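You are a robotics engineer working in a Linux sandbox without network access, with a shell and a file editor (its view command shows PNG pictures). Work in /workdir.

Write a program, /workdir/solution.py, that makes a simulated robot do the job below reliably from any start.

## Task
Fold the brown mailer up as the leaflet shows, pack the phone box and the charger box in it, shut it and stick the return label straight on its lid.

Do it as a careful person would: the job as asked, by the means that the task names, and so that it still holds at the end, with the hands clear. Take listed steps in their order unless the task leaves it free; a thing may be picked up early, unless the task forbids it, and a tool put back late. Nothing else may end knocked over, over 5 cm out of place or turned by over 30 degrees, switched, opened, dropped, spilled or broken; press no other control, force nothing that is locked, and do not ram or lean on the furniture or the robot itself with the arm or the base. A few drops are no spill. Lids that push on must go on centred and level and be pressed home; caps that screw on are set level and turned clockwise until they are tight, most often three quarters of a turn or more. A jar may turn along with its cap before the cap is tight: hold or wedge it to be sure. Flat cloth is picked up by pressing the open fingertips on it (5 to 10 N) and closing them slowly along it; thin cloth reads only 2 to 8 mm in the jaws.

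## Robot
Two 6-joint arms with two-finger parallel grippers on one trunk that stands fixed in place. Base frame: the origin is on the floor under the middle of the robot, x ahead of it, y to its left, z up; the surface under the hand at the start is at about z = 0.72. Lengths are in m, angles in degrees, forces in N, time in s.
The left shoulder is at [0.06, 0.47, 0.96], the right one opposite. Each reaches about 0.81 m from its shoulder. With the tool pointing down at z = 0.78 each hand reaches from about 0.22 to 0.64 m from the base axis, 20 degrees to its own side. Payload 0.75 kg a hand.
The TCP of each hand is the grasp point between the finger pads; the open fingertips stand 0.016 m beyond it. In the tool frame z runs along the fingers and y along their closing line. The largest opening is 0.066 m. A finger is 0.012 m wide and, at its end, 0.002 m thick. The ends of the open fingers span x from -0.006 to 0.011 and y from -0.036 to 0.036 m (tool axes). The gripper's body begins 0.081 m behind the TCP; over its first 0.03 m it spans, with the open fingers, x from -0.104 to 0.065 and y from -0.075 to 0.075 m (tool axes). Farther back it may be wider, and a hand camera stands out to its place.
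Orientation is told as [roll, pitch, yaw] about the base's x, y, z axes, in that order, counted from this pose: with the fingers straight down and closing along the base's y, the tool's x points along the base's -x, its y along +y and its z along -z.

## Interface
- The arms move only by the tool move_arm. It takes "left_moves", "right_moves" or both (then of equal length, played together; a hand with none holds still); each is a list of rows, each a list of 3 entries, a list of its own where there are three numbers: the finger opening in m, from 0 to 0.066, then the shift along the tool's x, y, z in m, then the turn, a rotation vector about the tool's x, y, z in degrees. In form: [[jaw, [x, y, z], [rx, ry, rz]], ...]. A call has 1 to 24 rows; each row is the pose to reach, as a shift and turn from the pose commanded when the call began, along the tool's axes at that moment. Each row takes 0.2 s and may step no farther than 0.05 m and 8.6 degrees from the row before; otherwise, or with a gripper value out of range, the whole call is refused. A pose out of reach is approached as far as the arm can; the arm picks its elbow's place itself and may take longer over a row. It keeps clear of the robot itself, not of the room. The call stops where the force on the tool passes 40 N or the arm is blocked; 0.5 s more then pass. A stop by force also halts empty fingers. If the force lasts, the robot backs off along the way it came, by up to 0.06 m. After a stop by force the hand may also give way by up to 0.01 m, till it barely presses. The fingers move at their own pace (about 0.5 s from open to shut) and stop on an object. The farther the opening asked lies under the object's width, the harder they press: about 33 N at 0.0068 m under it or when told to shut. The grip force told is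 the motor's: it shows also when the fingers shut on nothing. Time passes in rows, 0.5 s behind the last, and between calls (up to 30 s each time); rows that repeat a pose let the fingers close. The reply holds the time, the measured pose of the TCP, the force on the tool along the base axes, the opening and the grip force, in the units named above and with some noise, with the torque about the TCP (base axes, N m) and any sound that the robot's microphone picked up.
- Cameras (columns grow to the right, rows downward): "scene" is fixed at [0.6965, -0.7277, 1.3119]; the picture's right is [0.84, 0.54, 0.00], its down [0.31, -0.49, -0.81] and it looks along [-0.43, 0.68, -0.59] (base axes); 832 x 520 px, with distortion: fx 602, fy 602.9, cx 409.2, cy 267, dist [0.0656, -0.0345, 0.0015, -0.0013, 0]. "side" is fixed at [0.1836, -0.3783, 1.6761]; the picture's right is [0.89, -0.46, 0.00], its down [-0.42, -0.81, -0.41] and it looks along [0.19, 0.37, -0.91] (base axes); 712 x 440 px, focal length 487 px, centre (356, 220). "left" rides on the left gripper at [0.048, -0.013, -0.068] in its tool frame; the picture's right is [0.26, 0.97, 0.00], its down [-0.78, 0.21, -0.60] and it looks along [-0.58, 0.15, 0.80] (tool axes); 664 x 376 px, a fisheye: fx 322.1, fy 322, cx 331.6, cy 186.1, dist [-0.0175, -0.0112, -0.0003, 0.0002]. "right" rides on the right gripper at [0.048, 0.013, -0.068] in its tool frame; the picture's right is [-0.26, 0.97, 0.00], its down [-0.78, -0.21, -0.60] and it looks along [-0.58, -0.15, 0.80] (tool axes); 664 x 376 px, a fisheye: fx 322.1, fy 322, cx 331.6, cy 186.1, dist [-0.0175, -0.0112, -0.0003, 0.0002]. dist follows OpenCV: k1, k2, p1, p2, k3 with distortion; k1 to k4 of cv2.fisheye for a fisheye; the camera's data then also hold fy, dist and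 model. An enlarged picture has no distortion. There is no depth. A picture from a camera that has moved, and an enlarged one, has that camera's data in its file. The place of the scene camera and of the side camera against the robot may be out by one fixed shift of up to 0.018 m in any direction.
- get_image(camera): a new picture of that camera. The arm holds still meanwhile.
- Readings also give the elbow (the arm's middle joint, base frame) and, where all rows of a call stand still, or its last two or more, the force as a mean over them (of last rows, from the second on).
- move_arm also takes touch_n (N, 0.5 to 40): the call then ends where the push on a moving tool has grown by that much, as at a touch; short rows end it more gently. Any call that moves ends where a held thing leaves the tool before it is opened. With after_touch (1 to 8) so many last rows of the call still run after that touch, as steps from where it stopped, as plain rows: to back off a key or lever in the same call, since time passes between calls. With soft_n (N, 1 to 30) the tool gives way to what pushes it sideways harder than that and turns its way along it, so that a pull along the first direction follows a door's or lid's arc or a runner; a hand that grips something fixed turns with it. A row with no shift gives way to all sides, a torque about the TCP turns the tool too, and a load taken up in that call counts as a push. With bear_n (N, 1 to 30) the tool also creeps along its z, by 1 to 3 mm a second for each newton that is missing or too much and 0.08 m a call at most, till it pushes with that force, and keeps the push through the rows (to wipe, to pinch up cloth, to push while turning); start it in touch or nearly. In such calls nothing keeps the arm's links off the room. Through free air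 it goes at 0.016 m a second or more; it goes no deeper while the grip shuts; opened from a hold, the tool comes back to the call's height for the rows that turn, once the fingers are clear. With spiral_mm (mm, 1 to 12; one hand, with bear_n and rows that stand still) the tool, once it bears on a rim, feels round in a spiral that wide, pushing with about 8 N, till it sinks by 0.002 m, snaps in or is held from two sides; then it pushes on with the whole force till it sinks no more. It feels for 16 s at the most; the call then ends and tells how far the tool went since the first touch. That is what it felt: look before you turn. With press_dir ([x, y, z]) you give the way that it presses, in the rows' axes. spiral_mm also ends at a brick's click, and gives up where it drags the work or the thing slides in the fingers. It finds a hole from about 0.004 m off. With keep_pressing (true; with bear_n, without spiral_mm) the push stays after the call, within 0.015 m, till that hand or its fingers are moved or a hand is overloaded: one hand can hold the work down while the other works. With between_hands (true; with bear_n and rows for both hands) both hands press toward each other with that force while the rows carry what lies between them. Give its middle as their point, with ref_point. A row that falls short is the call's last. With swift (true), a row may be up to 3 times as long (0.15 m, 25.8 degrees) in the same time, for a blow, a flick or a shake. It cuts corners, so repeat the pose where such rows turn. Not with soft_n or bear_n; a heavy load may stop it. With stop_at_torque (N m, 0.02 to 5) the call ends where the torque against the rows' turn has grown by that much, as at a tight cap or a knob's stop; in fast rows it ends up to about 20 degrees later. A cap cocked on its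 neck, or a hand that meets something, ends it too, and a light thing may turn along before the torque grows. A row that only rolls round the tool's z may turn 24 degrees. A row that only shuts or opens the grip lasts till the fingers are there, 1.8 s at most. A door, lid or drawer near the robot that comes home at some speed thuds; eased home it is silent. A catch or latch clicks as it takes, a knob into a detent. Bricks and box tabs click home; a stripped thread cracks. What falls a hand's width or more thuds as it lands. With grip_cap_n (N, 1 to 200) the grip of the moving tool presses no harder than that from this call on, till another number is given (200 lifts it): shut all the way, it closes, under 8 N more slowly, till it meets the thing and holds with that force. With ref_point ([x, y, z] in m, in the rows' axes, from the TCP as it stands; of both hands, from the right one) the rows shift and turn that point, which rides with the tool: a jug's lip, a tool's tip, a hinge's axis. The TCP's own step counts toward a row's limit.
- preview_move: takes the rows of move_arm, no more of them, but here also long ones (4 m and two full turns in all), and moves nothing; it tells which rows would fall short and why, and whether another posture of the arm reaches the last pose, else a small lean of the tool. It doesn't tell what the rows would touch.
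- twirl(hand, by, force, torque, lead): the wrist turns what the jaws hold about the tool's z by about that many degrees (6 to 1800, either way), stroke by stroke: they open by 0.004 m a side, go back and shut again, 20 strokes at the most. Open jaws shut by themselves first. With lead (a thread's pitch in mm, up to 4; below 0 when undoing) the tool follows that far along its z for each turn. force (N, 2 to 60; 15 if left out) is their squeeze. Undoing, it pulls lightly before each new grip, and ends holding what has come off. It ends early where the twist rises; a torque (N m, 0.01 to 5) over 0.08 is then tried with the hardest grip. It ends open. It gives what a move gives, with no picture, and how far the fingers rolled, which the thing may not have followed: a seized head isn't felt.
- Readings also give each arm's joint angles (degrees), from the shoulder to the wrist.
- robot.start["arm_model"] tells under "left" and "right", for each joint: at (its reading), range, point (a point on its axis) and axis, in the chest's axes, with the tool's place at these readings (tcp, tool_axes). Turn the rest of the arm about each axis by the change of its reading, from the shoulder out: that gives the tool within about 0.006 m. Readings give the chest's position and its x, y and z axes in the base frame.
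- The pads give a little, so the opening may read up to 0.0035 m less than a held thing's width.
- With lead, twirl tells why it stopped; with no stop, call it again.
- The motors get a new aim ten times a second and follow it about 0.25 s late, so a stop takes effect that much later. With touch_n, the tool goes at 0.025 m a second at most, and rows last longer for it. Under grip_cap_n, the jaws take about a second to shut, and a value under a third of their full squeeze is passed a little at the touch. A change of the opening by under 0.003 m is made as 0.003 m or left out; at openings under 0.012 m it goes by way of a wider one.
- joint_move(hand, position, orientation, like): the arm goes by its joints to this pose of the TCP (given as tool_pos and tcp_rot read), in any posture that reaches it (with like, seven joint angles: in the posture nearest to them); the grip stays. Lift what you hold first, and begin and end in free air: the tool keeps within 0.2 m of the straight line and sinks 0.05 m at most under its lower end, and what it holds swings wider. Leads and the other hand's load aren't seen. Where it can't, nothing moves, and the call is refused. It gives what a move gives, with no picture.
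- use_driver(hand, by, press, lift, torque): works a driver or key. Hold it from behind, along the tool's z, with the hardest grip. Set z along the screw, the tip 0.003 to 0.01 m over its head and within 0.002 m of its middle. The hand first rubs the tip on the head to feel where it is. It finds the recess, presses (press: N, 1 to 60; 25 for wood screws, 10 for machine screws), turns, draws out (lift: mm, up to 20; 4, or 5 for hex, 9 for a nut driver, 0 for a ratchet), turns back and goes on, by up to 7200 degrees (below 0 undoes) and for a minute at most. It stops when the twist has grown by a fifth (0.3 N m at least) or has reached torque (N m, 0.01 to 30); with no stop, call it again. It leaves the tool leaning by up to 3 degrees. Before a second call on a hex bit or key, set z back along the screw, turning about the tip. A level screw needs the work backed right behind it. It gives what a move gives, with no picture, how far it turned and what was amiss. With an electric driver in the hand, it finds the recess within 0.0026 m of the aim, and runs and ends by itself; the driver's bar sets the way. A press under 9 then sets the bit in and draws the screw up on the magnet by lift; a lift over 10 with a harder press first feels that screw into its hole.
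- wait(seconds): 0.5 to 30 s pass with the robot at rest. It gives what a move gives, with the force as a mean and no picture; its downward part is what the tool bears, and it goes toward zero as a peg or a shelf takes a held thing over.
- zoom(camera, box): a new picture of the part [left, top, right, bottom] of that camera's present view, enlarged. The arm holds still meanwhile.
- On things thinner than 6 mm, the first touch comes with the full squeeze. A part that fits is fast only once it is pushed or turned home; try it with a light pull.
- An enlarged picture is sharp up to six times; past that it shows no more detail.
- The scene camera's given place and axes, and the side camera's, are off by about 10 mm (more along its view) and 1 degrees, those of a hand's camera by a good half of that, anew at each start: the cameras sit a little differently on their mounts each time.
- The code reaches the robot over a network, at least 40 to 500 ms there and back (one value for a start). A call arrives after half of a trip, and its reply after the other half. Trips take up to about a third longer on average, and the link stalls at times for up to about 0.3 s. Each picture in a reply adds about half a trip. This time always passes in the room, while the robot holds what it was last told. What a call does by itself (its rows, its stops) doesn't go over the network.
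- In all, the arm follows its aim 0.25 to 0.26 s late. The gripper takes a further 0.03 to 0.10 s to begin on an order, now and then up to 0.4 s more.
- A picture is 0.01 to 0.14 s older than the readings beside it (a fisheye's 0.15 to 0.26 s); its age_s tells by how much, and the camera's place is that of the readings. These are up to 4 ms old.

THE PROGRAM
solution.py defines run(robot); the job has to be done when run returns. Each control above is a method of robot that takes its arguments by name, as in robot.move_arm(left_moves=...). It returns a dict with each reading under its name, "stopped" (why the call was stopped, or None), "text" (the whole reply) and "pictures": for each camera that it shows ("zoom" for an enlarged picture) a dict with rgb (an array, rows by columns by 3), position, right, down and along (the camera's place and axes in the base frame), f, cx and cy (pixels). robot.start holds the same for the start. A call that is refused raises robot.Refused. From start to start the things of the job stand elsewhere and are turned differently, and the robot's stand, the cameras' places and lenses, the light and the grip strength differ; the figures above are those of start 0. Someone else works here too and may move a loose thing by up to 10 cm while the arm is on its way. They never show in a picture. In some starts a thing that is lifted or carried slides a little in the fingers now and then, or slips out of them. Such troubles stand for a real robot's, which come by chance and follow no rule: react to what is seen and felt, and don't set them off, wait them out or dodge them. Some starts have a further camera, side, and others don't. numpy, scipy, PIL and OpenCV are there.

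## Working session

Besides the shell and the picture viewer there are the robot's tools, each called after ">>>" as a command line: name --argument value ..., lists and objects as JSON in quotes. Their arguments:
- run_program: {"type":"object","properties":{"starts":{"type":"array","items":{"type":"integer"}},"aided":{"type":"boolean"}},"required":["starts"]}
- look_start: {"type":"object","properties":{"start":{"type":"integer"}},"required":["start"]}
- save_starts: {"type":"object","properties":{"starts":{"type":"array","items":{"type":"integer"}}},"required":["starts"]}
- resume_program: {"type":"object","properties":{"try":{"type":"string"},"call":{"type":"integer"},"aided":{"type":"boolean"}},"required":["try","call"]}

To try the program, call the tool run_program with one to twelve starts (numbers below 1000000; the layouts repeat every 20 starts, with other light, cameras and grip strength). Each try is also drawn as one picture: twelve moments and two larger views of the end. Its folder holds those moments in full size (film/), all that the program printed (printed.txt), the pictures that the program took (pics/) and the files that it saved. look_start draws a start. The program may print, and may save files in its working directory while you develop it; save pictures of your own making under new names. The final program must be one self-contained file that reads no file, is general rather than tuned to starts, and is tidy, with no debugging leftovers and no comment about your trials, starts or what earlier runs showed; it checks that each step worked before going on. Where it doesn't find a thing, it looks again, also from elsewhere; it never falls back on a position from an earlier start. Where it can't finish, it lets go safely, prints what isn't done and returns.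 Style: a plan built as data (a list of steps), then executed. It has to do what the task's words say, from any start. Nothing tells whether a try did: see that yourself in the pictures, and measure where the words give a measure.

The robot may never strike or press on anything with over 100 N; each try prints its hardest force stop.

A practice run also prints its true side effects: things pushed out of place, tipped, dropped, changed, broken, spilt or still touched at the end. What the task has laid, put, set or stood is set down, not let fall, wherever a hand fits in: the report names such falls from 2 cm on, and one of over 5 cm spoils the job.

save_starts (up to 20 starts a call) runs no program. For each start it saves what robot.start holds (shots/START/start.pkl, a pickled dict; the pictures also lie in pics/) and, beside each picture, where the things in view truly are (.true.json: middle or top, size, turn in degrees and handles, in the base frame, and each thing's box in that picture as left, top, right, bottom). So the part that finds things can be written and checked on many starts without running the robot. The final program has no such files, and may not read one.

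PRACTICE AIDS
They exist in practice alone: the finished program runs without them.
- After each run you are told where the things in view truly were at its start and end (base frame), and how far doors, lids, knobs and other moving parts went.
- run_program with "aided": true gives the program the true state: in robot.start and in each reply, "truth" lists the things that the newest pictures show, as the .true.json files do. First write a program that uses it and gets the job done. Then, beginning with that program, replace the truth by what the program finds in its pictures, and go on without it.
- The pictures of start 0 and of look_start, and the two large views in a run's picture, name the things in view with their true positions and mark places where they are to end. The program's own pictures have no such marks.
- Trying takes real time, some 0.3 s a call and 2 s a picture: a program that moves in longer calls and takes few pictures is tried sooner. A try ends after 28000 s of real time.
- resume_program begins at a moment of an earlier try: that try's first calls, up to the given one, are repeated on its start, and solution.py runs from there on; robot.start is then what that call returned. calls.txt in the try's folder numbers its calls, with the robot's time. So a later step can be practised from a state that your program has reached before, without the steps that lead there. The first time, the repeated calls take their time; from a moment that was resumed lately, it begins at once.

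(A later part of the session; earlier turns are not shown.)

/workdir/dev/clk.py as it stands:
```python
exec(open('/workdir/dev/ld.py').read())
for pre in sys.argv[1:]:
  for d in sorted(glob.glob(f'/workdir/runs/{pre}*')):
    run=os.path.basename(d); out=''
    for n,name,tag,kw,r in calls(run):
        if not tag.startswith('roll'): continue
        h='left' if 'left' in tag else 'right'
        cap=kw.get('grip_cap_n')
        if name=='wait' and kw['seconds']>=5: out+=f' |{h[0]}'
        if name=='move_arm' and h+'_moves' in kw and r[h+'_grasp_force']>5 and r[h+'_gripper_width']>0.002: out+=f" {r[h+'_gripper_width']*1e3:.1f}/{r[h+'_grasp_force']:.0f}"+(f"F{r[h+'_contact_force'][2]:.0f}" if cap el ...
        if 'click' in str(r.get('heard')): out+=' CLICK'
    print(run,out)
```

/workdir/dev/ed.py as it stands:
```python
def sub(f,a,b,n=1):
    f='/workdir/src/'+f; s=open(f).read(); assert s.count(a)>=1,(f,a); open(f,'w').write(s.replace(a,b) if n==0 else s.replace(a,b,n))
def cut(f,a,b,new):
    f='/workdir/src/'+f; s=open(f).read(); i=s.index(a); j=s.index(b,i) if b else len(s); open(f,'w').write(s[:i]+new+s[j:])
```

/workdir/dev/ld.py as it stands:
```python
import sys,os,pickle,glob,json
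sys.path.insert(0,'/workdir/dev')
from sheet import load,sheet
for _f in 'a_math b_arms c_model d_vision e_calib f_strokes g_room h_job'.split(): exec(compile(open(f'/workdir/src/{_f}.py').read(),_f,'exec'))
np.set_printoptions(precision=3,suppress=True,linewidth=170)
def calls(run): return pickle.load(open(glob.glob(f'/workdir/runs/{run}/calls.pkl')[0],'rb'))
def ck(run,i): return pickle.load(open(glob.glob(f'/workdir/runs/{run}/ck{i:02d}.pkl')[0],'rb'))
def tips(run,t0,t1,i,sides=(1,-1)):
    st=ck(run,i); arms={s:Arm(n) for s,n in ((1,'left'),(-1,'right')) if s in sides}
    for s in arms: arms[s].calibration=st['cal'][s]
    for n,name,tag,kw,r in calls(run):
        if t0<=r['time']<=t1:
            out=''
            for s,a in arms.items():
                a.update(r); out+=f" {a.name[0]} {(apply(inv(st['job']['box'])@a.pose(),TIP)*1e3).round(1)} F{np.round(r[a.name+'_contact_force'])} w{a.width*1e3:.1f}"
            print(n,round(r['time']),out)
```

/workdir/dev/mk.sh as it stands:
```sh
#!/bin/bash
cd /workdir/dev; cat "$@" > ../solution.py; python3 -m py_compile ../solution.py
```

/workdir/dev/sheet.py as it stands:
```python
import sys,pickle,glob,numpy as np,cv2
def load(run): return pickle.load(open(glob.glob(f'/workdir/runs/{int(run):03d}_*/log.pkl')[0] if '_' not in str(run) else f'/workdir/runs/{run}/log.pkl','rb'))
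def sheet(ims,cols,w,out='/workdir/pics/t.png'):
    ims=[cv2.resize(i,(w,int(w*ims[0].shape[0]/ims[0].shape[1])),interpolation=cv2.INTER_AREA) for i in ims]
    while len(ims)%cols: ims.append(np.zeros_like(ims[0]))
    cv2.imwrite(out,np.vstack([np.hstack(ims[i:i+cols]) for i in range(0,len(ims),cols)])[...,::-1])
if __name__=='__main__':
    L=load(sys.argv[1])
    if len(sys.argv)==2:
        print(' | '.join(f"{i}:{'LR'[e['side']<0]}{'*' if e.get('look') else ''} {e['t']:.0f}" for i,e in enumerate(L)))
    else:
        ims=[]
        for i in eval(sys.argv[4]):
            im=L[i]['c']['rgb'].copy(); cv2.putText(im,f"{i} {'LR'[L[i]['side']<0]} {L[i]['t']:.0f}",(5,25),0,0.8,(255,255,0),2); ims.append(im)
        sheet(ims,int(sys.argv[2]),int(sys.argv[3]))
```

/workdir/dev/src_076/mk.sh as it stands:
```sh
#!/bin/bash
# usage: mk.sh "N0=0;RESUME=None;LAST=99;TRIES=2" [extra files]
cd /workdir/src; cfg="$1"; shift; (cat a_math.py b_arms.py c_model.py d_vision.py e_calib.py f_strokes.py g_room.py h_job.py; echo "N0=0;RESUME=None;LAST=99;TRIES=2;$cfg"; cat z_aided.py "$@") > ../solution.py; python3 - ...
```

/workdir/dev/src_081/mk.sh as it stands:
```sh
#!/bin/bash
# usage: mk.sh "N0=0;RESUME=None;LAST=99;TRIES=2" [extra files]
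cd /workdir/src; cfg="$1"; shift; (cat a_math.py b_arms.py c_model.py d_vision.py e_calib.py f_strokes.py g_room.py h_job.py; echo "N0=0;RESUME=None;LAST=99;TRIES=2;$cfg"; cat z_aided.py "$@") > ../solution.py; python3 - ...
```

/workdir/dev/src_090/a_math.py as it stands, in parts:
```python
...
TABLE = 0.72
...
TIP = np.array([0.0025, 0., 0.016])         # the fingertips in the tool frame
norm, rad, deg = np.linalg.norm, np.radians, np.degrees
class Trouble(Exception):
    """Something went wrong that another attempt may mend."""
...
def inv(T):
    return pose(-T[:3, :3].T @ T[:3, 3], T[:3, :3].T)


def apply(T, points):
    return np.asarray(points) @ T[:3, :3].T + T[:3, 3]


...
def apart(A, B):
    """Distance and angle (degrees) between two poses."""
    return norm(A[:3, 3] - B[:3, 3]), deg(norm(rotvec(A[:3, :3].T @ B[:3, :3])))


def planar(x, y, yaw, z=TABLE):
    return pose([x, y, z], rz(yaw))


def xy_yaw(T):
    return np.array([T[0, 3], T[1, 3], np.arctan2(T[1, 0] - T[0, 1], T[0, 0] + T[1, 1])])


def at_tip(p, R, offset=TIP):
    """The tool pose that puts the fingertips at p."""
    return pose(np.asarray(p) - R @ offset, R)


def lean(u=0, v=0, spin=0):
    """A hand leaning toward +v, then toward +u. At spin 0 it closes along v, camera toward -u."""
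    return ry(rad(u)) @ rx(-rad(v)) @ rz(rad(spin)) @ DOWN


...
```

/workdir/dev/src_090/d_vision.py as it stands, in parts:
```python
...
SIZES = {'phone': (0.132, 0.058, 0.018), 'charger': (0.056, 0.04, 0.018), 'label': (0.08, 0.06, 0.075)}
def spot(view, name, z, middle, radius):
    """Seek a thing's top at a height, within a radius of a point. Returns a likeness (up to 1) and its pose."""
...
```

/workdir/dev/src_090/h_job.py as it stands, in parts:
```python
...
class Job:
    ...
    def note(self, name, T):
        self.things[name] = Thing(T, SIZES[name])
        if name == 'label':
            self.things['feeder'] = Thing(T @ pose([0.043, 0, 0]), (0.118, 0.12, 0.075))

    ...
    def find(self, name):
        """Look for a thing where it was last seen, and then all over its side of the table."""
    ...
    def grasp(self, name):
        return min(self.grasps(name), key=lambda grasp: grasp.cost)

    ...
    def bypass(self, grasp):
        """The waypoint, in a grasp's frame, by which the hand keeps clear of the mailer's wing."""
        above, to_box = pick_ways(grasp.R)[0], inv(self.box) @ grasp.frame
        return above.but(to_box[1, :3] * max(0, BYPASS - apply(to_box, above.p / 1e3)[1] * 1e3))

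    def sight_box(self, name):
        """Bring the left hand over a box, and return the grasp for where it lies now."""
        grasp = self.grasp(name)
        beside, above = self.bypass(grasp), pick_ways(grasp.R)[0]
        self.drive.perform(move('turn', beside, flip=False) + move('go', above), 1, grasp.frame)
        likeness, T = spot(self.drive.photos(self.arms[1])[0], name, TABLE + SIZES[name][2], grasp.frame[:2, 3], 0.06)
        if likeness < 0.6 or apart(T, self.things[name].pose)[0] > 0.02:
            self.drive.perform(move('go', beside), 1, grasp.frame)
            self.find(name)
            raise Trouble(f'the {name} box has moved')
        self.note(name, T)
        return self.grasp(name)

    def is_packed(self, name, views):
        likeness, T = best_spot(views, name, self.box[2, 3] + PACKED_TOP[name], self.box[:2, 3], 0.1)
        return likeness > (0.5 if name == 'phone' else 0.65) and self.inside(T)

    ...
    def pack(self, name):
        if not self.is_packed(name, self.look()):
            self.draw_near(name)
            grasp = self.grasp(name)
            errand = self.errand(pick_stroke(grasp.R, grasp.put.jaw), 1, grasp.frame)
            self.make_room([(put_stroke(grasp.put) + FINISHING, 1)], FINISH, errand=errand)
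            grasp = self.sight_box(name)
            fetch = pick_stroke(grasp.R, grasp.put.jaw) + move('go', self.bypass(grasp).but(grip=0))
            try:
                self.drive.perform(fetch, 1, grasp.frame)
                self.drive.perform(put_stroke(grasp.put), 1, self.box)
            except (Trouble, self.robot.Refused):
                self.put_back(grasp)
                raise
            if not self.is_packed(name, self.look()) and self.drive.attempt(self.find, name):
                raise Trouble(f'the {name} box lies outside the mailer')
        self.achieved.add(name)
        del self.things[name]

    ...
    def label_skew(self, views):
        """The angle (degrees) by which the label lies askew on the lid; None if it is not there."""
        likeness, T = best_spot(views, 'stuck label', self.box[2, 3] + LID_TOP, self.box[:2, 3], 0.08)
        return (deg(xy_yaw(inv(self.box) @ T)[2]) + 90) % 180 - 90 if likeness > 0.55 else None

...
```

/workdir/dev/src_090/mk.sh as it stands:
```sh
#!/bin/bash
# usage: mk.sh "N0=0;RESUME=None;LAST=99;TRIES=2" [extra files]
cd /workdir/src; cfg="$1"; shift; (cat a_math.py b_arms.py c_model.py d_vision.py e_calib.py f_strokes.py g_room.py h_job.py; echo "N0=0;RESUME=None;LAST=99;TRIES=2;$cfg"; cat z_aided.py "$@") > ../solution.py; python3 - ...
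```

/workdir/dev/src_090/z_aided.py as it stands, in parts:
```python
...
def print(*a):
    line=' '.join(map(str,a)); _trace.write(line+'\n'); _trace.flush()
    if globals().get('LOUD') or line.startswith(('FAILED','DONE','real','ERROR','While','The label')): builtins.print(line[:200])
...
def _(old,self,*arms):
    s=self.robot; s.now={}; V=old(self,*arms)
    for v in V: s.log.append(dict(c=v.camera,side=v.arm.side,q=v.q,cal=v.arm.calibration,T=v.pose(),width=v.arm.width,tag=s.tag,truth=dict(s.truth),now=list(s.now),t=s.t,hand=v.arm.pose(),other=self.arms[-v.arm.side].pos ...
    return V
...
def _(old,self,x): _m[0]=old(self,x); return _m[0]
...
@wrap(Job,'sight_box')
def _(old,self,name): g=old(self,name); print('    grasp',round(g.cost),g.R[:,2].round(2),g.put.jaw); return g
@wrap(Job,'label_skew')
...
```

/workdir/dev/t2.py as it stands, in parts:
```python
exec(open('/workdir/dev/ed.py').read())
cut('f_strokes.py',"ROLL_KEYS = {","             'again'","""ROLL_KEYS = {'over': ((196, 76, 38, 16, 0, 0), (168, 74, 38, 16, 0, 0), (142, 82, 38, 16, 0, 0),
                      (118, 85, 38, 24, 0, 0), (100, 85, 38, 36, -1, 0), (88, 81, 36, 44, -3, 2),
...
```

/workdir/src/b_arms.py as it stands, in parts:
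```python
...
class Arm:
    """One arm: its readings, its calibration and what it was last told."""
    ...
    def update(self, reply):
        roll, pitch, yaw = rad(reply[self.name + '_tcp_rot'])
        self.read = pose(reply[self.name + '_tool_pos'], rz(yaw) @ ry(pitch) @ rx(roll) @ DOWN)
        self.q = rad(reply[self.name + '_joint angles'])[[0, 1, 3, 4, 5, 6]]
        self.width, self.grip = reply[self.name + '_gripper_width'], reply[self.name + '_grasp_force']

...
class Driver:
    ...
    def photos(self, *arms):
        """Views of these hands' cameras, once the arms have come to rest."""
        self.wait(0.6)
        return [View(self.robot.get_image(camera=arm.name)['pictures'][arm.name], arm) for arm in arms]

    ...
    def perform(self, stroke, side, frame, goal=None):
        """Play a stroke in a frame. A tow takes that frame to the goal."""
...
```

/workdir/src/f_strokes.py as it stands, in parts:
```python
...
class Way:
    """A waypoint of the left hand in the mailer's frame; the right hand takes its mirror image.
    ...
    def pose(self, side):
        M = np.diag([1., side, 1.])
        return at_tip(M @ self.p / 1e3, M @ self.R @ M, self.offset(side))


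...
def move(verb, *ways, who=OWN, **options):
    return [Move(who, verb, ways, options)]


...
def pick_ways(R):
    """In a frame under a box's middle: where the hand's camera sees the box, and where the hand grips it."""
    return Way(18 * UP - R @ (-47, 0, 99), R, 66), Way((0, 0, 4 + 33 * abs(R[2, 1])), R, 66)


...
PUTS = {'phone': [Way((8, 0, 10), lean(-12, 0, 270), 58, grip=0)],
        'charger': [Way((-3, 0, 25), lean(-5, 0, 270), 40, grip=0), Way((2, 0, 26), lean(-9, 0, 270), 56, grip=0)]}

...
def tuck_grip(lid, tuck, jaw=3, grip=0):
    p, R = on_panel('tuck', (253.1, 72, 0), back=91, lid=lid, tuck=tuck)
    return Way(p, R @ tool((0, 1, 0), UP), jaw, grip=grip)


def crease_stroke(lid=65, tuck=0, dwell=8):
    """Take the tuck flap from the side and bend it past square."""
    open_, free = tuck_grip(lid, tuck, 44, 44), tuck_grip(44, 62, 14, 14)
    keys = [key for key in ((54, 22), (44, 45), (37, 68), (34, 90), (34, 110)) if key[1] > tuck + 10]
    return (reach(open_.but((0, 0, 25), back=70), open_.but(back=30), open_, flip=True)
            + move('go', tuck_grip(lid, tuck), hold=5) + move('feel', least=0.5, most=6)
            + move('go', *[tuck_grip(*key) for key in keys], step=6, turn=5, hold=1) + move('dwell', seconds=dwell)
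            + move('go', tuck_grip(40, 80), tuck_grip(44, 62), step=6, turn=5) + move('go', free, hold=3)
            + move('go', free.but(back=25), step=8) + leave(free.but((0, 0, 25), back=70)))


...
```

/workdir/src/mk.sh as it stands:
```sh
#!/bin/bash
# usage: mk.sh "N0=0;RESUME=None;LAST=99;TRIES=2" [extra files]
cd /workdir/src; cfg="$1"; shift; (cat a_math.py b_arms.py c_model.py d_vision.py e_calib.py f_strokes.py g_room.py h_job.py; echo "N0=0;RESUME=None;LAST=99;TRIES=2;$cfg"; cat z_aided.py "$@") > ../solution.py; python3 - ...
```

View /workdir/pics/t.png

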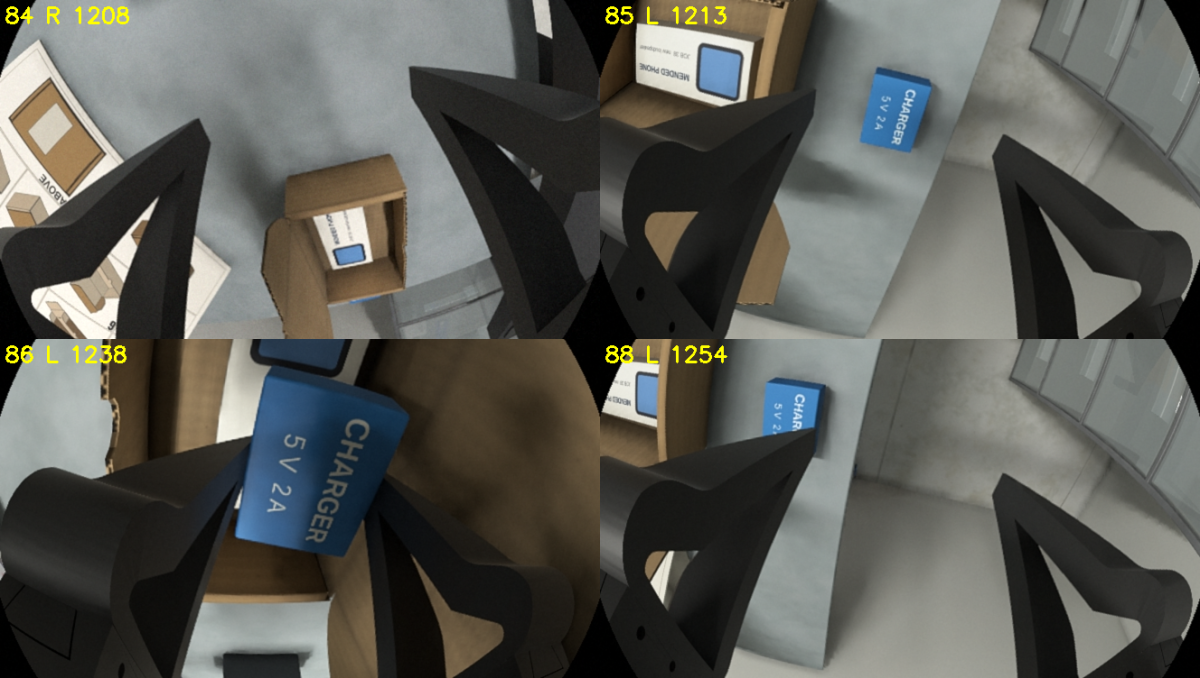

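```bash
cd /workdir; cat > /tmp/a.py <<'E'
exec(open('/workdir/dev/ld.py').read())
run='095_start20'
L=pickle.load(open(f'/workdir/runs/{run}/log.pkl','rb'))
im=[cv2.resize(np.uint8(L[i]['c']['rgb'])[120:376,200:560],None,fx=1.8,fy=1.8,interpolation=cv2.INTER_CUBIC) for i in (87,105)]
cv2.imwrite('/workdir/pics/t.png',np.hstack(im)[...,::-1])
for i in (83,87,96,105): print({k:L[i]['truth'][k].get('now') for k in ('lid','tuck','back','wingL') if k in L[i]['truth']},L[i]['now'])
E
python3 /tmp/a.py; ls runs/095_start20/film
```

```text
{'lid': -0.8, 'tuck': -0.0, 'back': 89.3, 'wingL': 0.5} ['brown mailer', 'phone box', 'brown mailer inside', 'charger box', 'return label', 'wingR', 'wingL', 'topL', 'topR', 'outerL', 'outerR', 'innerL', 'back_earL', 'innerR', 'front_earL', 'back_earR']
{'lid': -5.4, 'tuck': -0.0, 'back': 89.3, 'wingL': 0.5} ['brown mailer', 'phone box', 'brown mailer inside', 'charger box', 'return label', 'lid', 'back', 'front', 'topR', 'innerR', 'topL', 'back_earR', 'outerR', 'innerL', 'front_earR', 'back_earL']
{'lid': -5.6, 'tuck': -0.5, 'back': 89.2, 'wingL': 0.5} ['brown mailer', 'phone box', 'brown mailer inside', 'charger box', 'return label', 'lid', 'back', 'front', 'topR', 'innerR', 'topL', 'back_earR', 'outerR', 'innerL', 'front_earR', 'back_earL']
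{'lid': -5.4, 'tuck': -0.6, 'back': 89.1, 'wingL': 0.5} ['brown mailer', 'phone box', 'brown mailer inside', 'charger box', 'return label', 'lid', 'back', 'front', 'topR', 'innerR', 'topL', 'back_earR', 'outerR', 'innerL', 'front_earR', 'back_earL']
00_0s.png
01_46s.png
02_89s.png
03_144s.png
04_204s.png
05_346s.png
06_501s.png
07_727s.png
08_848s.png
09_1046s.png
10_1220s.png
11_1435s.png
```

View /workdir/pics/t.png

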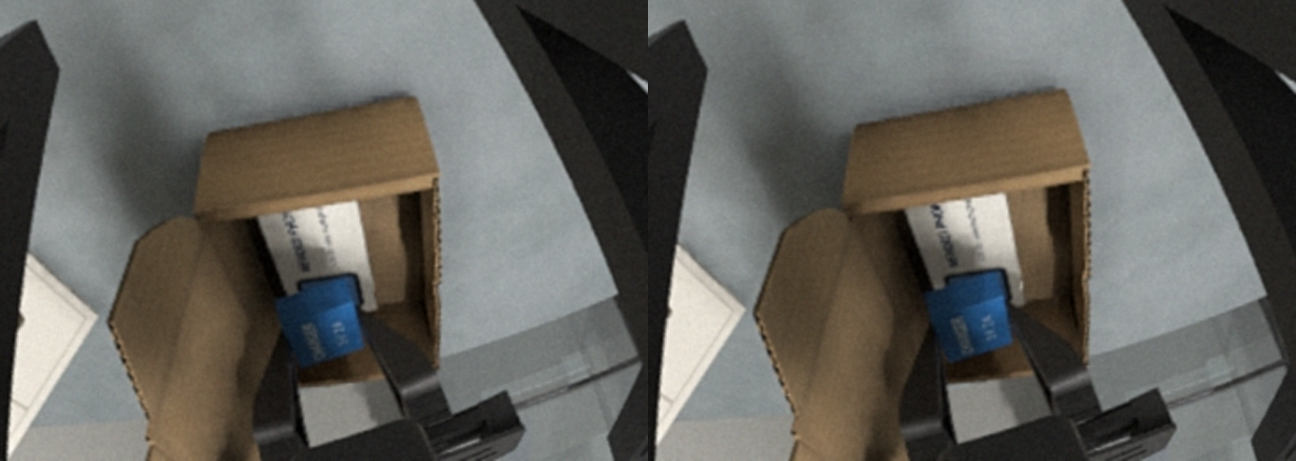

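```bash
cd /workdir; cat > /tmp/a.py <<'E'
exec(open('/workdir/dev/ld.py').read())
run='095_start24'
st=ck(run,13); a=Arm('left'); a.calibration=st['cal'][1]
for n,name,tag,kw,r in calls(run):
    if 1102<=r['time']<=1143:
        a.update(r); T=a.pose(); print(n,name[:5],round(r['time']),(apply(T,TIP)*1e3).round(1),T[:3,2].round(2),'F',np.round(r['left_contact_force']),f'w{a.width*1e3:.1f}',deg(a.q).round(),len(kw.get('left_moves',[])))
E
python3 /tmp/a.py; grep -h -B3 -A6 "While" runs/095_start29/trace.txt | cut -c1-140; grep -h "plan [0-9][0-9][0-9]\|plan [6-9][0-9] \|ground\|settle \|search\|slid\|refused" runs/095_start*/trace.txt | cut -c1-110
```

```text
587 joint 1102 [599.6 247.6 828.1] [ 0.11 -0.15 -0.98] F [-8.  3. -0.] w64.3 [ 20.  48.  58.   8.  68. -81.] 0
588 move_ 1103 [604.2 243.6 829.4] [ 0.13 -0.16 -0.98] F [ 1. -0.  1.] w64.3 [ 20.  48.  57.   8.  67. -81.] 1
589 wait 1104 [604.2 243.4 829.3] [ 0.13 -0.16 -0.98] F [-2.  0.  1.] w64.3 [ 20.  48.  57.   8.  67. -81.] 0
591 move_ 1110 [593.3 169.7 755.9] [ 0.21  0.01 -0.98] F [-8.  6.  2.] w64.3 [31. 60. 47. -6. 65. 37.] 21
592 move_ 1111 [593.4 168.2 753.5] [ 0.2   0.02 -0.98] F [-5.  4.  2.] w64.3 [31. 61. 46. -6. 66. 36.] 2
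593 move_ 1113 [593.7 168.2 723.9] [ 0.21  0.02 -0.98] F [-8.  4.  1.] w64.3 [31. 64. 45. -7. 63. 37.] 5
594 move_ 1115 [594.8 167.4 724.1] [ 0.21  0.02 -0.98] F [-4.  3.  1.] w38.9 [31. 65. 45. -7. 63. 37.] 5
595 move_ 1118 [527.1 162.8 820.4] [ 0.2   0.02 -0.98] F [ 7. -4. -2.] w38.9 [35. 43. 68. -7. 62. 42.] 10
596 move_ 1119 [528.9 246.7 821.9] [ 0.2   0.02 -0.98] F [ 6. -1. -2.] w38.9 [27. 35. 83. -7. 55. 34.] 3
597 joint 1121 [380.1 252.6 827. ] [ 0.07  0.22 -0.97] F [ 5. -3. -3.] w38.9 [ 40.  22. 105. -12.  61. -44.] 0
598 wait 1122 [380.1 253.  827.2] [ 0.07  0.22 -0.97] F [ 4. -4. -2.] w38.9 [ 40.  22. 106. -13.  61. -44.] 0
601 move_ 1124 [379.7 253.  827.4] [ 0.06  0.22 -0.97] F [-4.  2. -2.] w38.9 [ 40.  22. 105. -12.  61. -44.] 3
602 move_ 1126 [376.9 242.3 875. ] [ 0.07  0.22 -0.97] F [-0. -0. -3.] w38.9 [ 42.  18. 101. -11.  70. -44.] 5
603 move_ 1127 [377.8 248.3 874.9] [ 0.07  0.22 -0.97] F [ 4. -4. -3.] w38.9 [ 41.  17. 102. -11.  69. -45.] 1
604 joint 1129 [522.5 247.8 823.4] [ 0.19  0.02 -0.98] F [-5.  3. -0.] w38.9 [27. 34. 85. -6. 55. 33.] 0
605 move_ 1131 [592.7 169.6 755.4] [ 0.21  0.01 -0.98] F [-9.  5.  0.] w38.9 [31. 61. 47. -6. 65. 37.] 7
606 move_ 1133 [595.6 166.9 730. ] [ 0.22  0.01 -0.98] F [-3.  2.  1.] w38.9 [31. 64. 46. -6. 62. 37.] 6
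607 move_ 1134 [594.2 168.8 726.1] [ 0.21  0.01 -0.98] F [-8.  4.  3.] w65.8 [31. 64. 46. -6. 63. 37.] 4
608 move_ 1137 [529.3 247.1 825.2] [ 0.2   0.02 -0.98] F [ 7. -3. -2.] w65.8 [27. 34. 83. -6. 55. 34.] 8
609 wait 1138 [528.9 247.1 825.2] [ 0.2   0.01 -0.98] F [ 5. -3. -2.] w65.8 [27. 34. 83. -6. 55. 34.] 0
612 move_ 1140 [528.2 247.5 826.8] [ 0.2   0.02 -0.98] F [ 1. -0. -4.] w65.8 [27. 34. 83. -6. 55. 34.] 3
613 move_ 1142 [518.7 246.8 873.7] [ 0.2   0.02 -0.98] F [ 1. -1. -2.] w65.8 [27. 29. 82. -6. 61. 34.] 5
2 raise the front wall @69
  plan 26 opt0 [ 0.34  -0.013] -22 tow=None gap 25 margin 4 lee 4 things 4
  130s #22  | moved [-1  2] 0 
While trying to raise the front wall: the ear has not come up
    at [('raise_wall', 1849)] call 84 t 130 #24
  138s #26  | moved [0 0] 0 
  plan 24 opt0 [ 0.34  -0.011] -22 tow=None gap 28 margin 3 lee 4 things 4
  164s #28 front_earL=15 | moved [ 2 -2] 1 
  261s #30 front=88 front_earL=-1 front_earR=-15 | moved [ 1 -2] 0 
3 raise the back wall @142
--
  1294s #78 lid=70 wingL=85 wingR=87 | moved [2 2] 0 
15 crease the tuck flap @699
  plan 5 opt0 [0.405 0.004] 16 tow=None gap 99 margin 7 lee 12 things 2
While trying to crease the tuck flap: the left hand does not hold what it should
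    at [('crease_tuck', 1996), ('work', 1775), ('perform', 449)] call 713 t 1323 #80
  1343s #82 lid=52 tuck=4 | moved [-3 -2] 1 
  plan 5 opt0 [0.403 0.001] 17 tow=None gap 99 margin 26 lee 14 things 2
  1408s #84 lid=46 tuck=58 | moved [2 1] -1 
16 tuck the flap in @757
  1451s #86 lid=77 tuck=96 | moved [-1 -1] 0 
  plan 61 opt0 [ 0.335 -0.02 ] 0 tow=0 gap 22 margin 7 lee 18 things 4
    ground 502s right 3.2
    ground 545s right 3.0
  plan 75 opt2 [0.35 0.  ] 5 tow=None gap 24 margin 35 lee 21 things 4
  plan 75 opt2 [0.35 0.  ] 5 tow=None gap 85 margin 35 lee 21 things 3
  plan 75 opt2 [0.35 0.  ] 5 tow=None gap 24 margin 35 lee 21 things 3
   refused joint_move it found no way there; nothing moved
  plan 67 opt0 [0.405 0.04 ] 8 tow=0 gap 34 margin 6 lee 6 things 4
  plan 64 opt0 [0.435 0.02 ] -8 tow=0 gap 62 margin 29 lee 5 things 3
  plan 370 opt2 [0.355 0.01 ] -20 tow=0 gap 0 margin -13 lee 2 things 4
    slide charger [0.353 0.226] [-0.12 -0.  ]
    slid, off by [ 5. -6.]
    slide charger [0.232 0.226] [0.068 0.   ]
    slid, off by [ 2. -7.]
    ground 1523s left 3.0
   refused joint_move it found no way there; nothing moved
  plan 82 opt1 [ 0.36 -0.04] -20 tow=0 gap 15 margin 7 lee 16 things 4
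  plan 82 opt1 [ 0.36 -0.04] -20 tow=0 gap 15 margin 7 lee 16 things 3
    settle 1087s [2.1] [3.3]
  plan 61 opt3 [0.325 0.   ] -8 tow=0 gap 22 margin 4 lee 6 things 4
    slide charger [0.261 0.259] [0.039 0.   ]
    slid, off by [  1. -12.]
    settle 164s [2.2] [2.7]
    settle 488s [3.7] [3.]
    slide charger [0.591 0.119] [-0.058  0.039]
    slid, off by [-6. -5.]
    settle 1309s [1.7] [3.5]
    settle 1560s [3.5] [3.8]
  plan 68 opt1 [ 0.335 -0.03 ] -12 tow=0 gap 22 margin 11 lee 19 things 4
    ground 1416s left 3.9
```

```bash
cd /workdir; cat > /tmp/a.py <<'E'
exec(open('/workdir/dev/ld.py').read())
for run,i,t0,t1 in (('095_start29',15,1305,1324),):
    L=pickle.load(open(f'/workdir/runs/{run}/log.pkl','rb'))
    for k in (78,80,82): print(k,{n:L[k]['truth'][n].get('now') for n in ('lid','tuck','back') if n in L[k]['now']},{n:round(L[k].get('angles',{}).get(n,0)) for n in ('lid','tuck')})
    tips(run,t0,t1,i,(1,))
    A=ck(run,i)['job']['angles']; print(tuck_grip(A['lid'],A['tuck']).p)
E
python3 /tmp/a.py; python3 dev/sheet.py 095_start29 2 600 "[80,81]"; grep -h -B1 "^15" runs/095*/trace.txt | grep lid
```

```text
78 {} {'lid': 70, 'tuck': 0}
80 {} {'lid': 0, 'tuck': 0}
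82 {} {'lid': 52, 'tuck': 4}
703 1306  l [-16.  191.1 144.6] F[ 1. -2.  1.] w44.0
704 1309  l [-16.1 191.4 144.3] F[ 1. -0.  1.] w44.0
705 1310  l [-16.1 191.5 144.2] F[ 1. -1.  2.] w44.0
706 1311  l [-16.2 191.6 144.2] F[ 1. -1.  1.] w44.0
707 1313  l [-16.1 191.7 144.1] F[ 0. -1.  1.] w44.0
708 1314  l [-16.  192.  143.9] F[ 1. -1.  1.] w44.0
709 1316  l [-16.1 192.1 143.8] F[ 1. -1.  1.] w44.0
710 1318  l [-75.   72.7 103.3] F[-2.  2.  4.] w44.0
711 1320  l [-77.   71.6 103.5] F[-2.  1.  4.] w44.0
712 1321  l [-75.1  72.5 104.9] F[ 1. -2. -5.] w44.0
713 1323  l [-73.8  72.8 105.2] F[ 1. -1. -4.] w0.0
[-74.819  72.    105.054]
  1564s #81 lid=69 wingL=82 wingR=84 | moved [-12   1] 3 
  1312s #84 lid=70 wingL=81 wingR=88 | moved [3 0] 2  wingL!88
  1238s #74 lid=67 wingL=87 wingR=88 | moved [0 3] 1 
  1241s #73 lid=70 wingL=85 wingR=88 | moved [-3 -3] 1 
  1294s #78 lid=70 wingL=85 wingR=87 | moved [2 2] 0 
  1435s #84 lid=70 wingL=82 wingR=88 | moved [-1 -1] 2 
  1214s #72 lid=73 wingL=87 wingR=88 | moved [-4  1] 1 
```

View /workdir/pics/t.png

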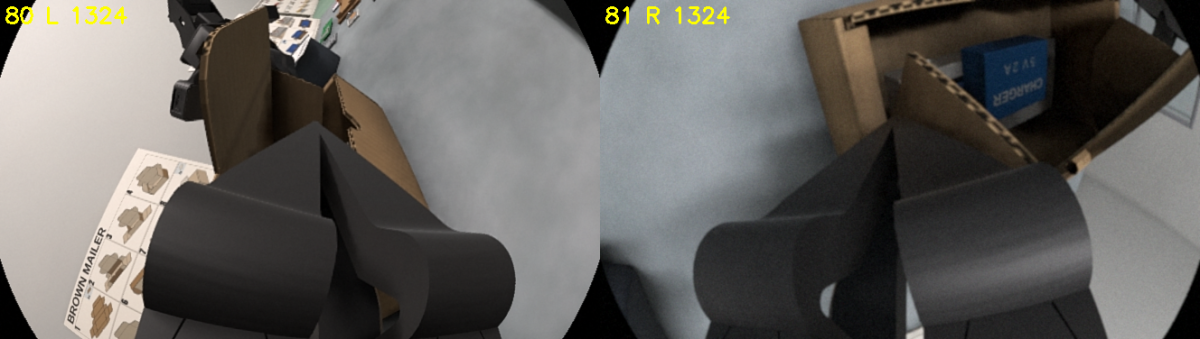

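```bash
cd /workdir; cat > /tmp/e.py <<'E'
exec(open('/workdir/dev/ed.py').read())
sub('f_strokes.py',"'charger': [Way((-3, 0, 25), lean(-5, 0, 270), 40, grip=0), Way((2, 0, 26), lean(-9, 0, 270), 56, grip=0)]}",
 "'charger': [Way((0, 0, 27), lean(-11, 0, 270), 40, grip=0), Way((1, 0, 28), lean(-12, 0, 270), 56, grip=0)]}")
sub('f_strokes.py','''    """Take the tuck flap from the side and bend it past square."""
    open_, free = tuck_grip(lid, tuck, 44, 44), tuck_grip(44, 62, 14, 14)
    keys = [key for key in ((54, 22),''','''    """Take the tuck flap from the side and bend it past square. A lid that lies low may yet spring up."""
    lid = max(lid - 8, min(lid, 52))
    open_, free = tuck_grip(lid, tuck, 66, 66), tuck_grip(44, 62, 14, 14)
    keys = [key for key in ((54, 22),''')
cut('h_job.py','    def sight_box(self, name):','    def is_packed','''    def sight_box(self, name, grasp):
        """Bring the left hand over a box, and return the grasp shifted to where the box lies now."""
        beside, above, before = self.bypass(grasp), pick_ways(grasp.R)[0], self.things[name].pose
        self.drive.perform(move('turn', beside, flip=False) + move('go', above), 1, grasp.frame)
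        likeness, T = spot(self.drive.photos(self.arms[1])[0], name, TABLE + SIZES[name][2], grasp.frame[:2, 3], 0.06)
        if likeness < 0.6 or apart(T, before)[0] > 0.02 or abs(askew(T, before)) > 15:
            self.drive.perform(move('go', beside), 1, grasp.frame)
            self.find(name)
            raise Trouble(f'the {name} box has moved')
        self.note(name, T)
        return grasp._replace(frame=planar(*T[:2, 3], xy_yaw(grasp.frame)[2] + rad(askew(T, before))))

''')
sub('h_job.py','grasp = self.sight_box(name)','grasp = self.sight_box(name, grasp)')
sub('h_job.py','return (deg(xy_yaw(inv(self.box) @ T)[2]) + 90) % 180 - 90 if likeness > 0.55 else None','return askew(T, self.box) if likeness > 0.55 else None')
sub('a_math.py','''def at_tip(''','''def askew(A, B):
    """The angle (degrees) by which one oblong lies turned from another."""
    return (deg(xy_yaw(inv(B) @ A)[2]) + 90) % 180 - 90


def at_tip(''')
sub('z_aided.py',"def _(old,self,name): g=old(self,name);","def _(old,self,name,g): g=old(self,name,g);")
E
python3 /tmp/e.py; for f in runs/095*/trace.txt; do echo $(basename $(dirname $f)) $(grep -h "heard" $f | sed 's/ *! //;s/heard: //' | tr '\n' ';'); done; python3 dev/clk.py 095 | cut -c1-150 | head -20
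```

```text
095_start20 901 click, click;1038 click, click;
095_start21 989 click, click;1208 click, click;
095_start24 788 click, click;963 click, click;
095_start25 802 click, click;984 click, click;
095_start27 777 click, click;963 click, click;
095_start29 807 click, click;970 click, click;
095_start30 819 click, click;1003 click, click;
095_start31 766 click, click;944 click, click;
095_start20  |l 8.3/33 8.9/13F14 CLICK |r 8.3/33 8.9/12F13 CLICK
095_start21  |l 8.3/33 8.9/12F15 CLICK |r 8.3/34 8.9/13F14 CLICK
095_start24  |l 8.3/33 8.9/13F14 CLICK |r 8.3/33 8.9/12F13 CLICK
095_start25  |l 12.2/26 11.0/25 9.1/25 8.4/25 8.7/12F17 CLICK |r 14.1/24 13.7/25 9.1/24 8.4/25 8.7/12F17 CLICK
095_start27  |l 8.2/33 8.8/13F16 CLICK |r 8.4/34 8.8/12F16 CLICK
095_start29  |l 8.2/33 8.8/12F14 CLICK |r 8.3/32 8.9/12F14 CLICK
095_start30  |l 8.4/32 9.1/12F14 CLICK |r 8.4/32 8.7/11F13 CLICK
095_start31  |l 11.3/25 8.4/24 9.2/25 8.4/24 8.6/12F14 CLICK |r 12.8/25 14.3/24 9.5/25 8.4/25 8.8/12F15 CLICK
```

```bash
cd /workdir/src; ./mk.sh "TRIES=4"
```

```text
(no output)
```

>>> run_program --starts '[32,33,35,36,39,40,43,46,48,54]' --aided true

```text
start 32: the program ran to its end; ended at 1381 s after 794 calls; force stops 0; side effects: none; picture: runs/096_start32/film.png
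truly, at the start (base frame, m): brown mailer middle [0.328, -0.021, 0.721], turned -113.0 degrees; phone box middle [0.571, 0.211, 0.729], turned 33.0 degrees; brown mailer inside top [0.331, -0.022, 0.723], turned -113.0 degrees; charger box middle [0.436, 0.253, 0.729], turned -24.0 degrees; return label middle [0.437, -0.337, 0.795], turned -107.0 degrees; brown mailer right back ear middle [0.358, -0.164, 0.721], turned to 0.0 degrees (shut 90.0, open 0.0); brown mailer back wall middle [0.407, -0.055, 0.721], turned to -0.0 degrees (shut 90.0, open 0.0); brown mailer right lid wing middle [0.442, -0.188, 0.721], turned to 0.0 degrees (shut 90.0, open 0.0); brown mailer lid middle [0.484, -0.088, 0.721], turned to -0.0 degrees (shut 90.0, open 0.0); brown mailer right outer wall middle [0.277, -0.138, 0.721], turned to -0.0 degrees (shut 90.0, open 0.0); brown mailer right wall top middle [0.264, -0.169, 0.721], turned to 0.0 degrees (shut 90.0, open 0.0); brown mailer tuck flap middle [0.558, -0.12, 0.721], turned to -0.0 degrees (shut 90.0, open 0.0); brown mailer right inner wall middle [0.251, -0.198, 0.721], turned to 0.0 degrees (shut 90.0, open 0.0); brown mailer left back ear middle [0.453, 0.056, 0.721], turned to 0.0 degrees (shut 90.0, open 0.0); brown mailer left lid wing middle [0.528, 0.011, 0.721], turned to 0.0 degrees (shut 90.0, open 0.0); brown mailer left front ear middle [0.298, 0.123, 0.721], turned to -0.0 degrees (shut 90.0, open 0.0)
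truly, at the end (base frame, m): brown mailer middle [0.411, -0.001, 0.721], turned -89.0 degrees; phone box middle [0.421, 0.0, 0.732], turned -90.0 degrees; brown mailer inside top [0.415, -0.001, 0.723], turned -89.0 degrees; charger box middle [0.411, 0.0, 0.75], turned -89.0 degrees; return label middle [0.413, -0.022, 0.78], turned -88.0 degrees; label feeder middle [0.478, -0.349, 0.757], turned -107.0 degrees; brown mailer right wall top middle [0.412, -0.096, 0.78], turned to 93.3 degrees (shut 90.0, open 0.0); brown mailer left wall top middle [0.41, 0.094, 0.78], turned to 92.1 degrees (shut 90.0, open 0.0); brown mailer right outer wall middle [0.412, -0.1, 0.751], turned to 89.5 degrees (shut 90.0, open 0.0); brown mailer left outer wall middle [0.409, 0.098, 0.751], turned to 89.5 degrees (shut 90.0, open 0.0); brown mailer right lid wing middle [0.412, -0.088, 0.756], turned to 88.9 degrees (shut 90.0, open 0.0); brown mailer right front ear middle [0.38, -0.096, 0.75], turned to 89.5 degrees (shut 90.0, open 0.0); brown mailer right inner wall middle [0.412, -0.092, 0.751], turned to 86.0 degrees (shut 90.0, open 0.0); brown mailer right back ear middle [0.443, -0.096, 0.749], turned to 89.5 degrees (shut 90.0, open 0.0); brown mailer left lid wing middle [0.41, 0.086, 0.757], turned to 88.9 degrees (shut 90.0, open 0.0); brown mailer left inner wall middle [0.41, 0.09, 0.751], turned to 87.2 degrees (shut 90.0, open 0.0)
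truly, parts that move: brown mailer right back ear turns from 90 (shut) to 0 (open) degrees: 0 at the start, -28.2 to 151.3 on the way, 89.5 at the end; brown mailer back wall turns from 90 (shut) to 0 (open) degrees: -0 at the start, -0 to 91.3 on the way, 91.2 at the end; brown mailer right lid wing turns from 90 (shut) to 0 (open) degrees: 0 at the start, -0.3 to 95.8 on the way, 88.9 at the end; brown mailer lid turns from 90 (shut) to 0 (open) degrees: -0 at the start, -3.2 to 91.4 on the way, 91.2 at the end; brown mailer right outer wall turns from 90 (shut) to 0 (open) degrees: -0 at the start, -0.2 to 90.4 on the way, 89.5 at the end; brown mailer right wall top turns from 90 (shut) to 0 (open) degrees: 0 at the start, -0.4 to 97.2 on the way, 93.3 at the end; brown mailer tuck flap turns from 90 (shut) to 0 (open) degrees: -0 at the start, -2 to 123.6 on the way, 88.4 at the end; brown mailer right inner wall turns from 90 (shut) to 0 (open) degrees: 0 at the start, -0.2 to 109.9 on the way, 86 at the end
DONE @ 794
real 880

start 33: the program ran to its end; ended at 1598 s after 954 calls; force stops 0; side effects: none; picture: runs/096_start33/film.png
truly, at the start (base frame, m): brown mailer middle [0.252, 0.106, 0.721], turned -96.0 degrees; phone box middle [0.562, 0.277, 0.729], turned 36.0 degrees; brown mailer inside top [0.256, 0.106, 0.723], turned -96.0 degrees; charger box middle [0.413, 0.336, 0.729], turned -155.0 degrees; return label middle [0.358, -0.243, 0.795], turned -94.0 degrees; brown mailer right back ear middle [0.324, -0.021, 0.721], turned to 0.0 degrees (shut 90.0, open 0.0); brown mailer right lid wing middle [0.412, -0.018, 0.721], turned to 0.0 degrees (shut 90.0, open 0.0); brown mailer right outer wall middle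 [0.239, -0.021, 0.721], turned to -0.0 degrees (shut 90.0, open 0.0); brown mailer right wall top middle [0.236, -0.054, 0.721], turned to 0.0 degrees (shut 90.0, open 0.0); brown mailer back wall middle [0.337, 0.098, 0.721], turned to -0.0 degrees (shut 90.0, open 0.0); brown mailer right inner wall middle [0.233, -0.086, 0.721], turned to 0.0 degrees (shut 90.0, open 0.0); brown mailer lid middle [0.421, 0.09, 0.721], turned to -0.0 degrees (shut 90.0, open 0.0); brown mailer tuck flap middle [0.502, 0.082, 0.721], turned to -0.0 degrees (shut 90.0, open 0.0); brown mailer right front ear middle [0.156, -0.005, 0.721], turned to -0.0 degrees (shut 90.0, open 0.0); label feeder middle [0.401, -0.245, 0.757], turned -94.0 degrees; brown mailer left inner wall middle [0.27, 0.299, 0.721], turned to 0.0 degrees (shut 90.0, open 0.0)
truly, at the end (base frame, m): brown mailer middle [0.363, 0.097, 0.721], turned -88.0 degrees; phone box middle [0.373, 0.096, 0.732], turned -88.0 degrees; brown mailer inside top [0.367, 0.097, 0.723], turned -88.0 degrees; charger box middle [0.364, 0.094, 0.75], turned 93.0 degrees; return label middle [0.361, 0.07, 0.78], turned -89.0 degrees; label feeder middle [0.401, -0.245, 0.757], turned -94.0 degrees; brown mailer left wall top middle [0.36, 0.192, 0.781], turned to 88.7 degrees (shut 90.0, open 0.0); brown mailer right wall top middle [0.366, 0.002, 0.78], turned to 94.0 degrees (shut 90.0, open 0.0); brown mailer left outer wall middle [0.36, 0.195, 0.751], turned to 89.5 degrees (shut 90.0, open 0.0); brown mailer right outer wall middle [0.366, -0.002, 0.751], turned to 89.6 degrees (shut 90.0, open 0.0); brown mailer left lid wing middle [0.361, 0.184, 0.757], turned to 88.9 degrees (shut 90.0, open 0.0); brown mailer left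 inner wall middle [0.36, 0.188, 0.752], turned to 90.6 degrees (shut 90.0, open 0.0); brown mailer right lid wing middle [0.366, 0.01, 0.756], turned to 88.9 degrees (shut 90.0, open 0.0); brown mailer left back ear middle [0.391, 0.193, 0.749], turned to 89.5 degrees (shut 90.0, open 0.0); brown mailer right inner wall middle [0.366, 0.006, 0.751], turned to 85.3 degrees (shut 90.0, open 0.0); brown mailer left front ear middle [0.328, 0.191, 0.75], turned to 89.5 degrees (shut 90.0, open 0.0)
truly, parts that move: brown mailer right back ear turns from 90 (shut) to 0 (open) degrees: 0 at the start, -22.6 to 166.4 on the way, 89.5 at the end; brown mailer right lid wing turns from 90 (shut) to 0 (open) degrees: 0 at the start, -0.3 to 95.3 on the way, 88.9 at the end; brown mailer right outer wall turns from 90 (shut) to 0 (open) degrees: -0 at the start, -3.5 to 90.4 on the way, 89.6 at the end; brown mailer right wall top turns from 90 (shut) to 0 (open) degrees: 0 at the start, -0.1 to 97.9 on the way, 94 at the end; brown mailer back wall turns from 90 (shut) to 0 (open) degrees: -0 at the start, -0.2 to 91.3 on the way, 91 at the end; brown mailer right inner wall turns from 90 (shut) to 0 (open) degrees: 0 at the start, 0 to 106.1 on the way, 85.3 at the end; brown mailer lid turns from 90 (shut) to 0 (open) degrees: -0 at the start, -6.2 to 91.4 on the way, 91.4 at the end; brown mailer tuck flap turns from 90 (shut) to 0 (open) degrees: -0 at the start, -1.5 to 124.1 on the way, 88.1 at the end
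DONE @ 954
real 1021

start 35: the program ran to its end; ended at 1623 s after 789 calls; force stops 0; side effects: none; picture: runs/096_start35/film.png
truly, at the start (base frame, m): brown mailer middle [0.336, 0.006, 0.721], turned -94.0 degrees; phone box middle [0.585, 0.256, 0.729], turned -5.0 degrees; brown mailer inside top [0.34, 0.006, 0.723], turned -94.0 degrees; charger box middle [0.393, 0.279, 0.729], turned -71.0 degrees; return label middle [0.501, -0.293, 0.795], turned -61.0 degrees; brown mailer right outer wall middle [0.327, -0.122, 0.721], turned to -0.0 degrees (shut 90.0, open 0.0); brown mailer right wall top middle [0.325, -0.155, 0.721], turned to 0.0 degrees (shut 90.0, open 0.0); brown mailer left inner wall middle [0.348, 0.199, 0.721], turned to 0.0 degrees (shut 90.0, open 0.0); brown mailer right back ear middle [0.412, -0.119, 0.721], turned to 0.0 degrees (shut 90.0, open 0.0); brown mailer left wall top middle [0.346, 0.167, 0.721], turned to 0.0 degrees (shut 90.0, open 0.0); brown mailer right inner wall middle [0.323, -0.187, 0.721], turned to 0.0 degrees (shut 90.0, open 0.0); brown mailer right front ear middle [0.244, -0.108, 0.721], turned to -0.0 degrees (shut 90.0, open 0.0); brown mailer left outer wall middle [0.344, 0.134, 0.721], turned to -0.0 degrees (shut 90.0, open 0.0); brown mailer back wall middle [0.422, 0.0, 0.721], turned to -0.0 degrees (shut 90.0, open 0.0); brown mailer left back ear middle [0.428, 0.12, 0.721], turned to 0.0 degrees (shut 90.0, open 0.0); brown mailer front wall middle [0.25, 0.012, 0.721], turned to 0.0 degrees (shut 90.0, open 0.0)
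truly, at the end (base frame, m): brown mailer middle [0.409, 0.005, 0.721], turned -89.0 degrees; phone box middle [0.42, 0.003, 0.732], turned -89.0 degrees; charger box middle [0.408, 0.007, 0.75], turned -88.0 degrees; return label middle [0.41, -0.015, 0.78], turned -89.0 degrees; label feeder middle [0.539, -0.272, 0.757], turned -61.0 degrees; brown mailer left wall top middle [0.407, 0.1, 0.781], turned to 89.5 degrees (shut 90.0, open 0.0); brown mailer right wall top middle [0.411, -0.09, 0.78], turned to 94.8 degrees (shut 90.0, open 0.0); brown mailer left outer wall middle [0.407, 0.103, 0.751], turned to 89.5 degrees (shut 90.0, open 0.0); brown mailer right outer wall middle [0.411, -0.094, 0.751], turned to 89.6 degrees (shut 90.0, open 0.0); brown mailer right lid wing middle [0.411, -0.083, 0.756], turned to 88.4 degrees (shut 90.0, open 0.0); brown mailer left lid wing middle [0.408, 0.092, 0.757], turned to 88.9 degrees (shut 90.0, open 0.0); brown mailer left inner wall middle [0.407, 0.096, 0.752], turned to 89.9 degrees (shut 90.0, open 0.0); brown mailer right inner wall middle [0.411, -0.087, 0.751], turned to 85.0 degrees (shut 90.0, open 0.0); brown mailer left back ear middle [0.438, 0.101, 0.749], turned to 89.5 degrees (shut 90.0, open 0.0); brown mailer left front ear middle [0.375, 0.099, 0.75], turned to 89.5 degrees (shut 90.0, open 0.0); brown mailer right front ear middle [0.379, -0.091, 0.75], turned to 89.5 degrees (shut 90.0, open 0.0)
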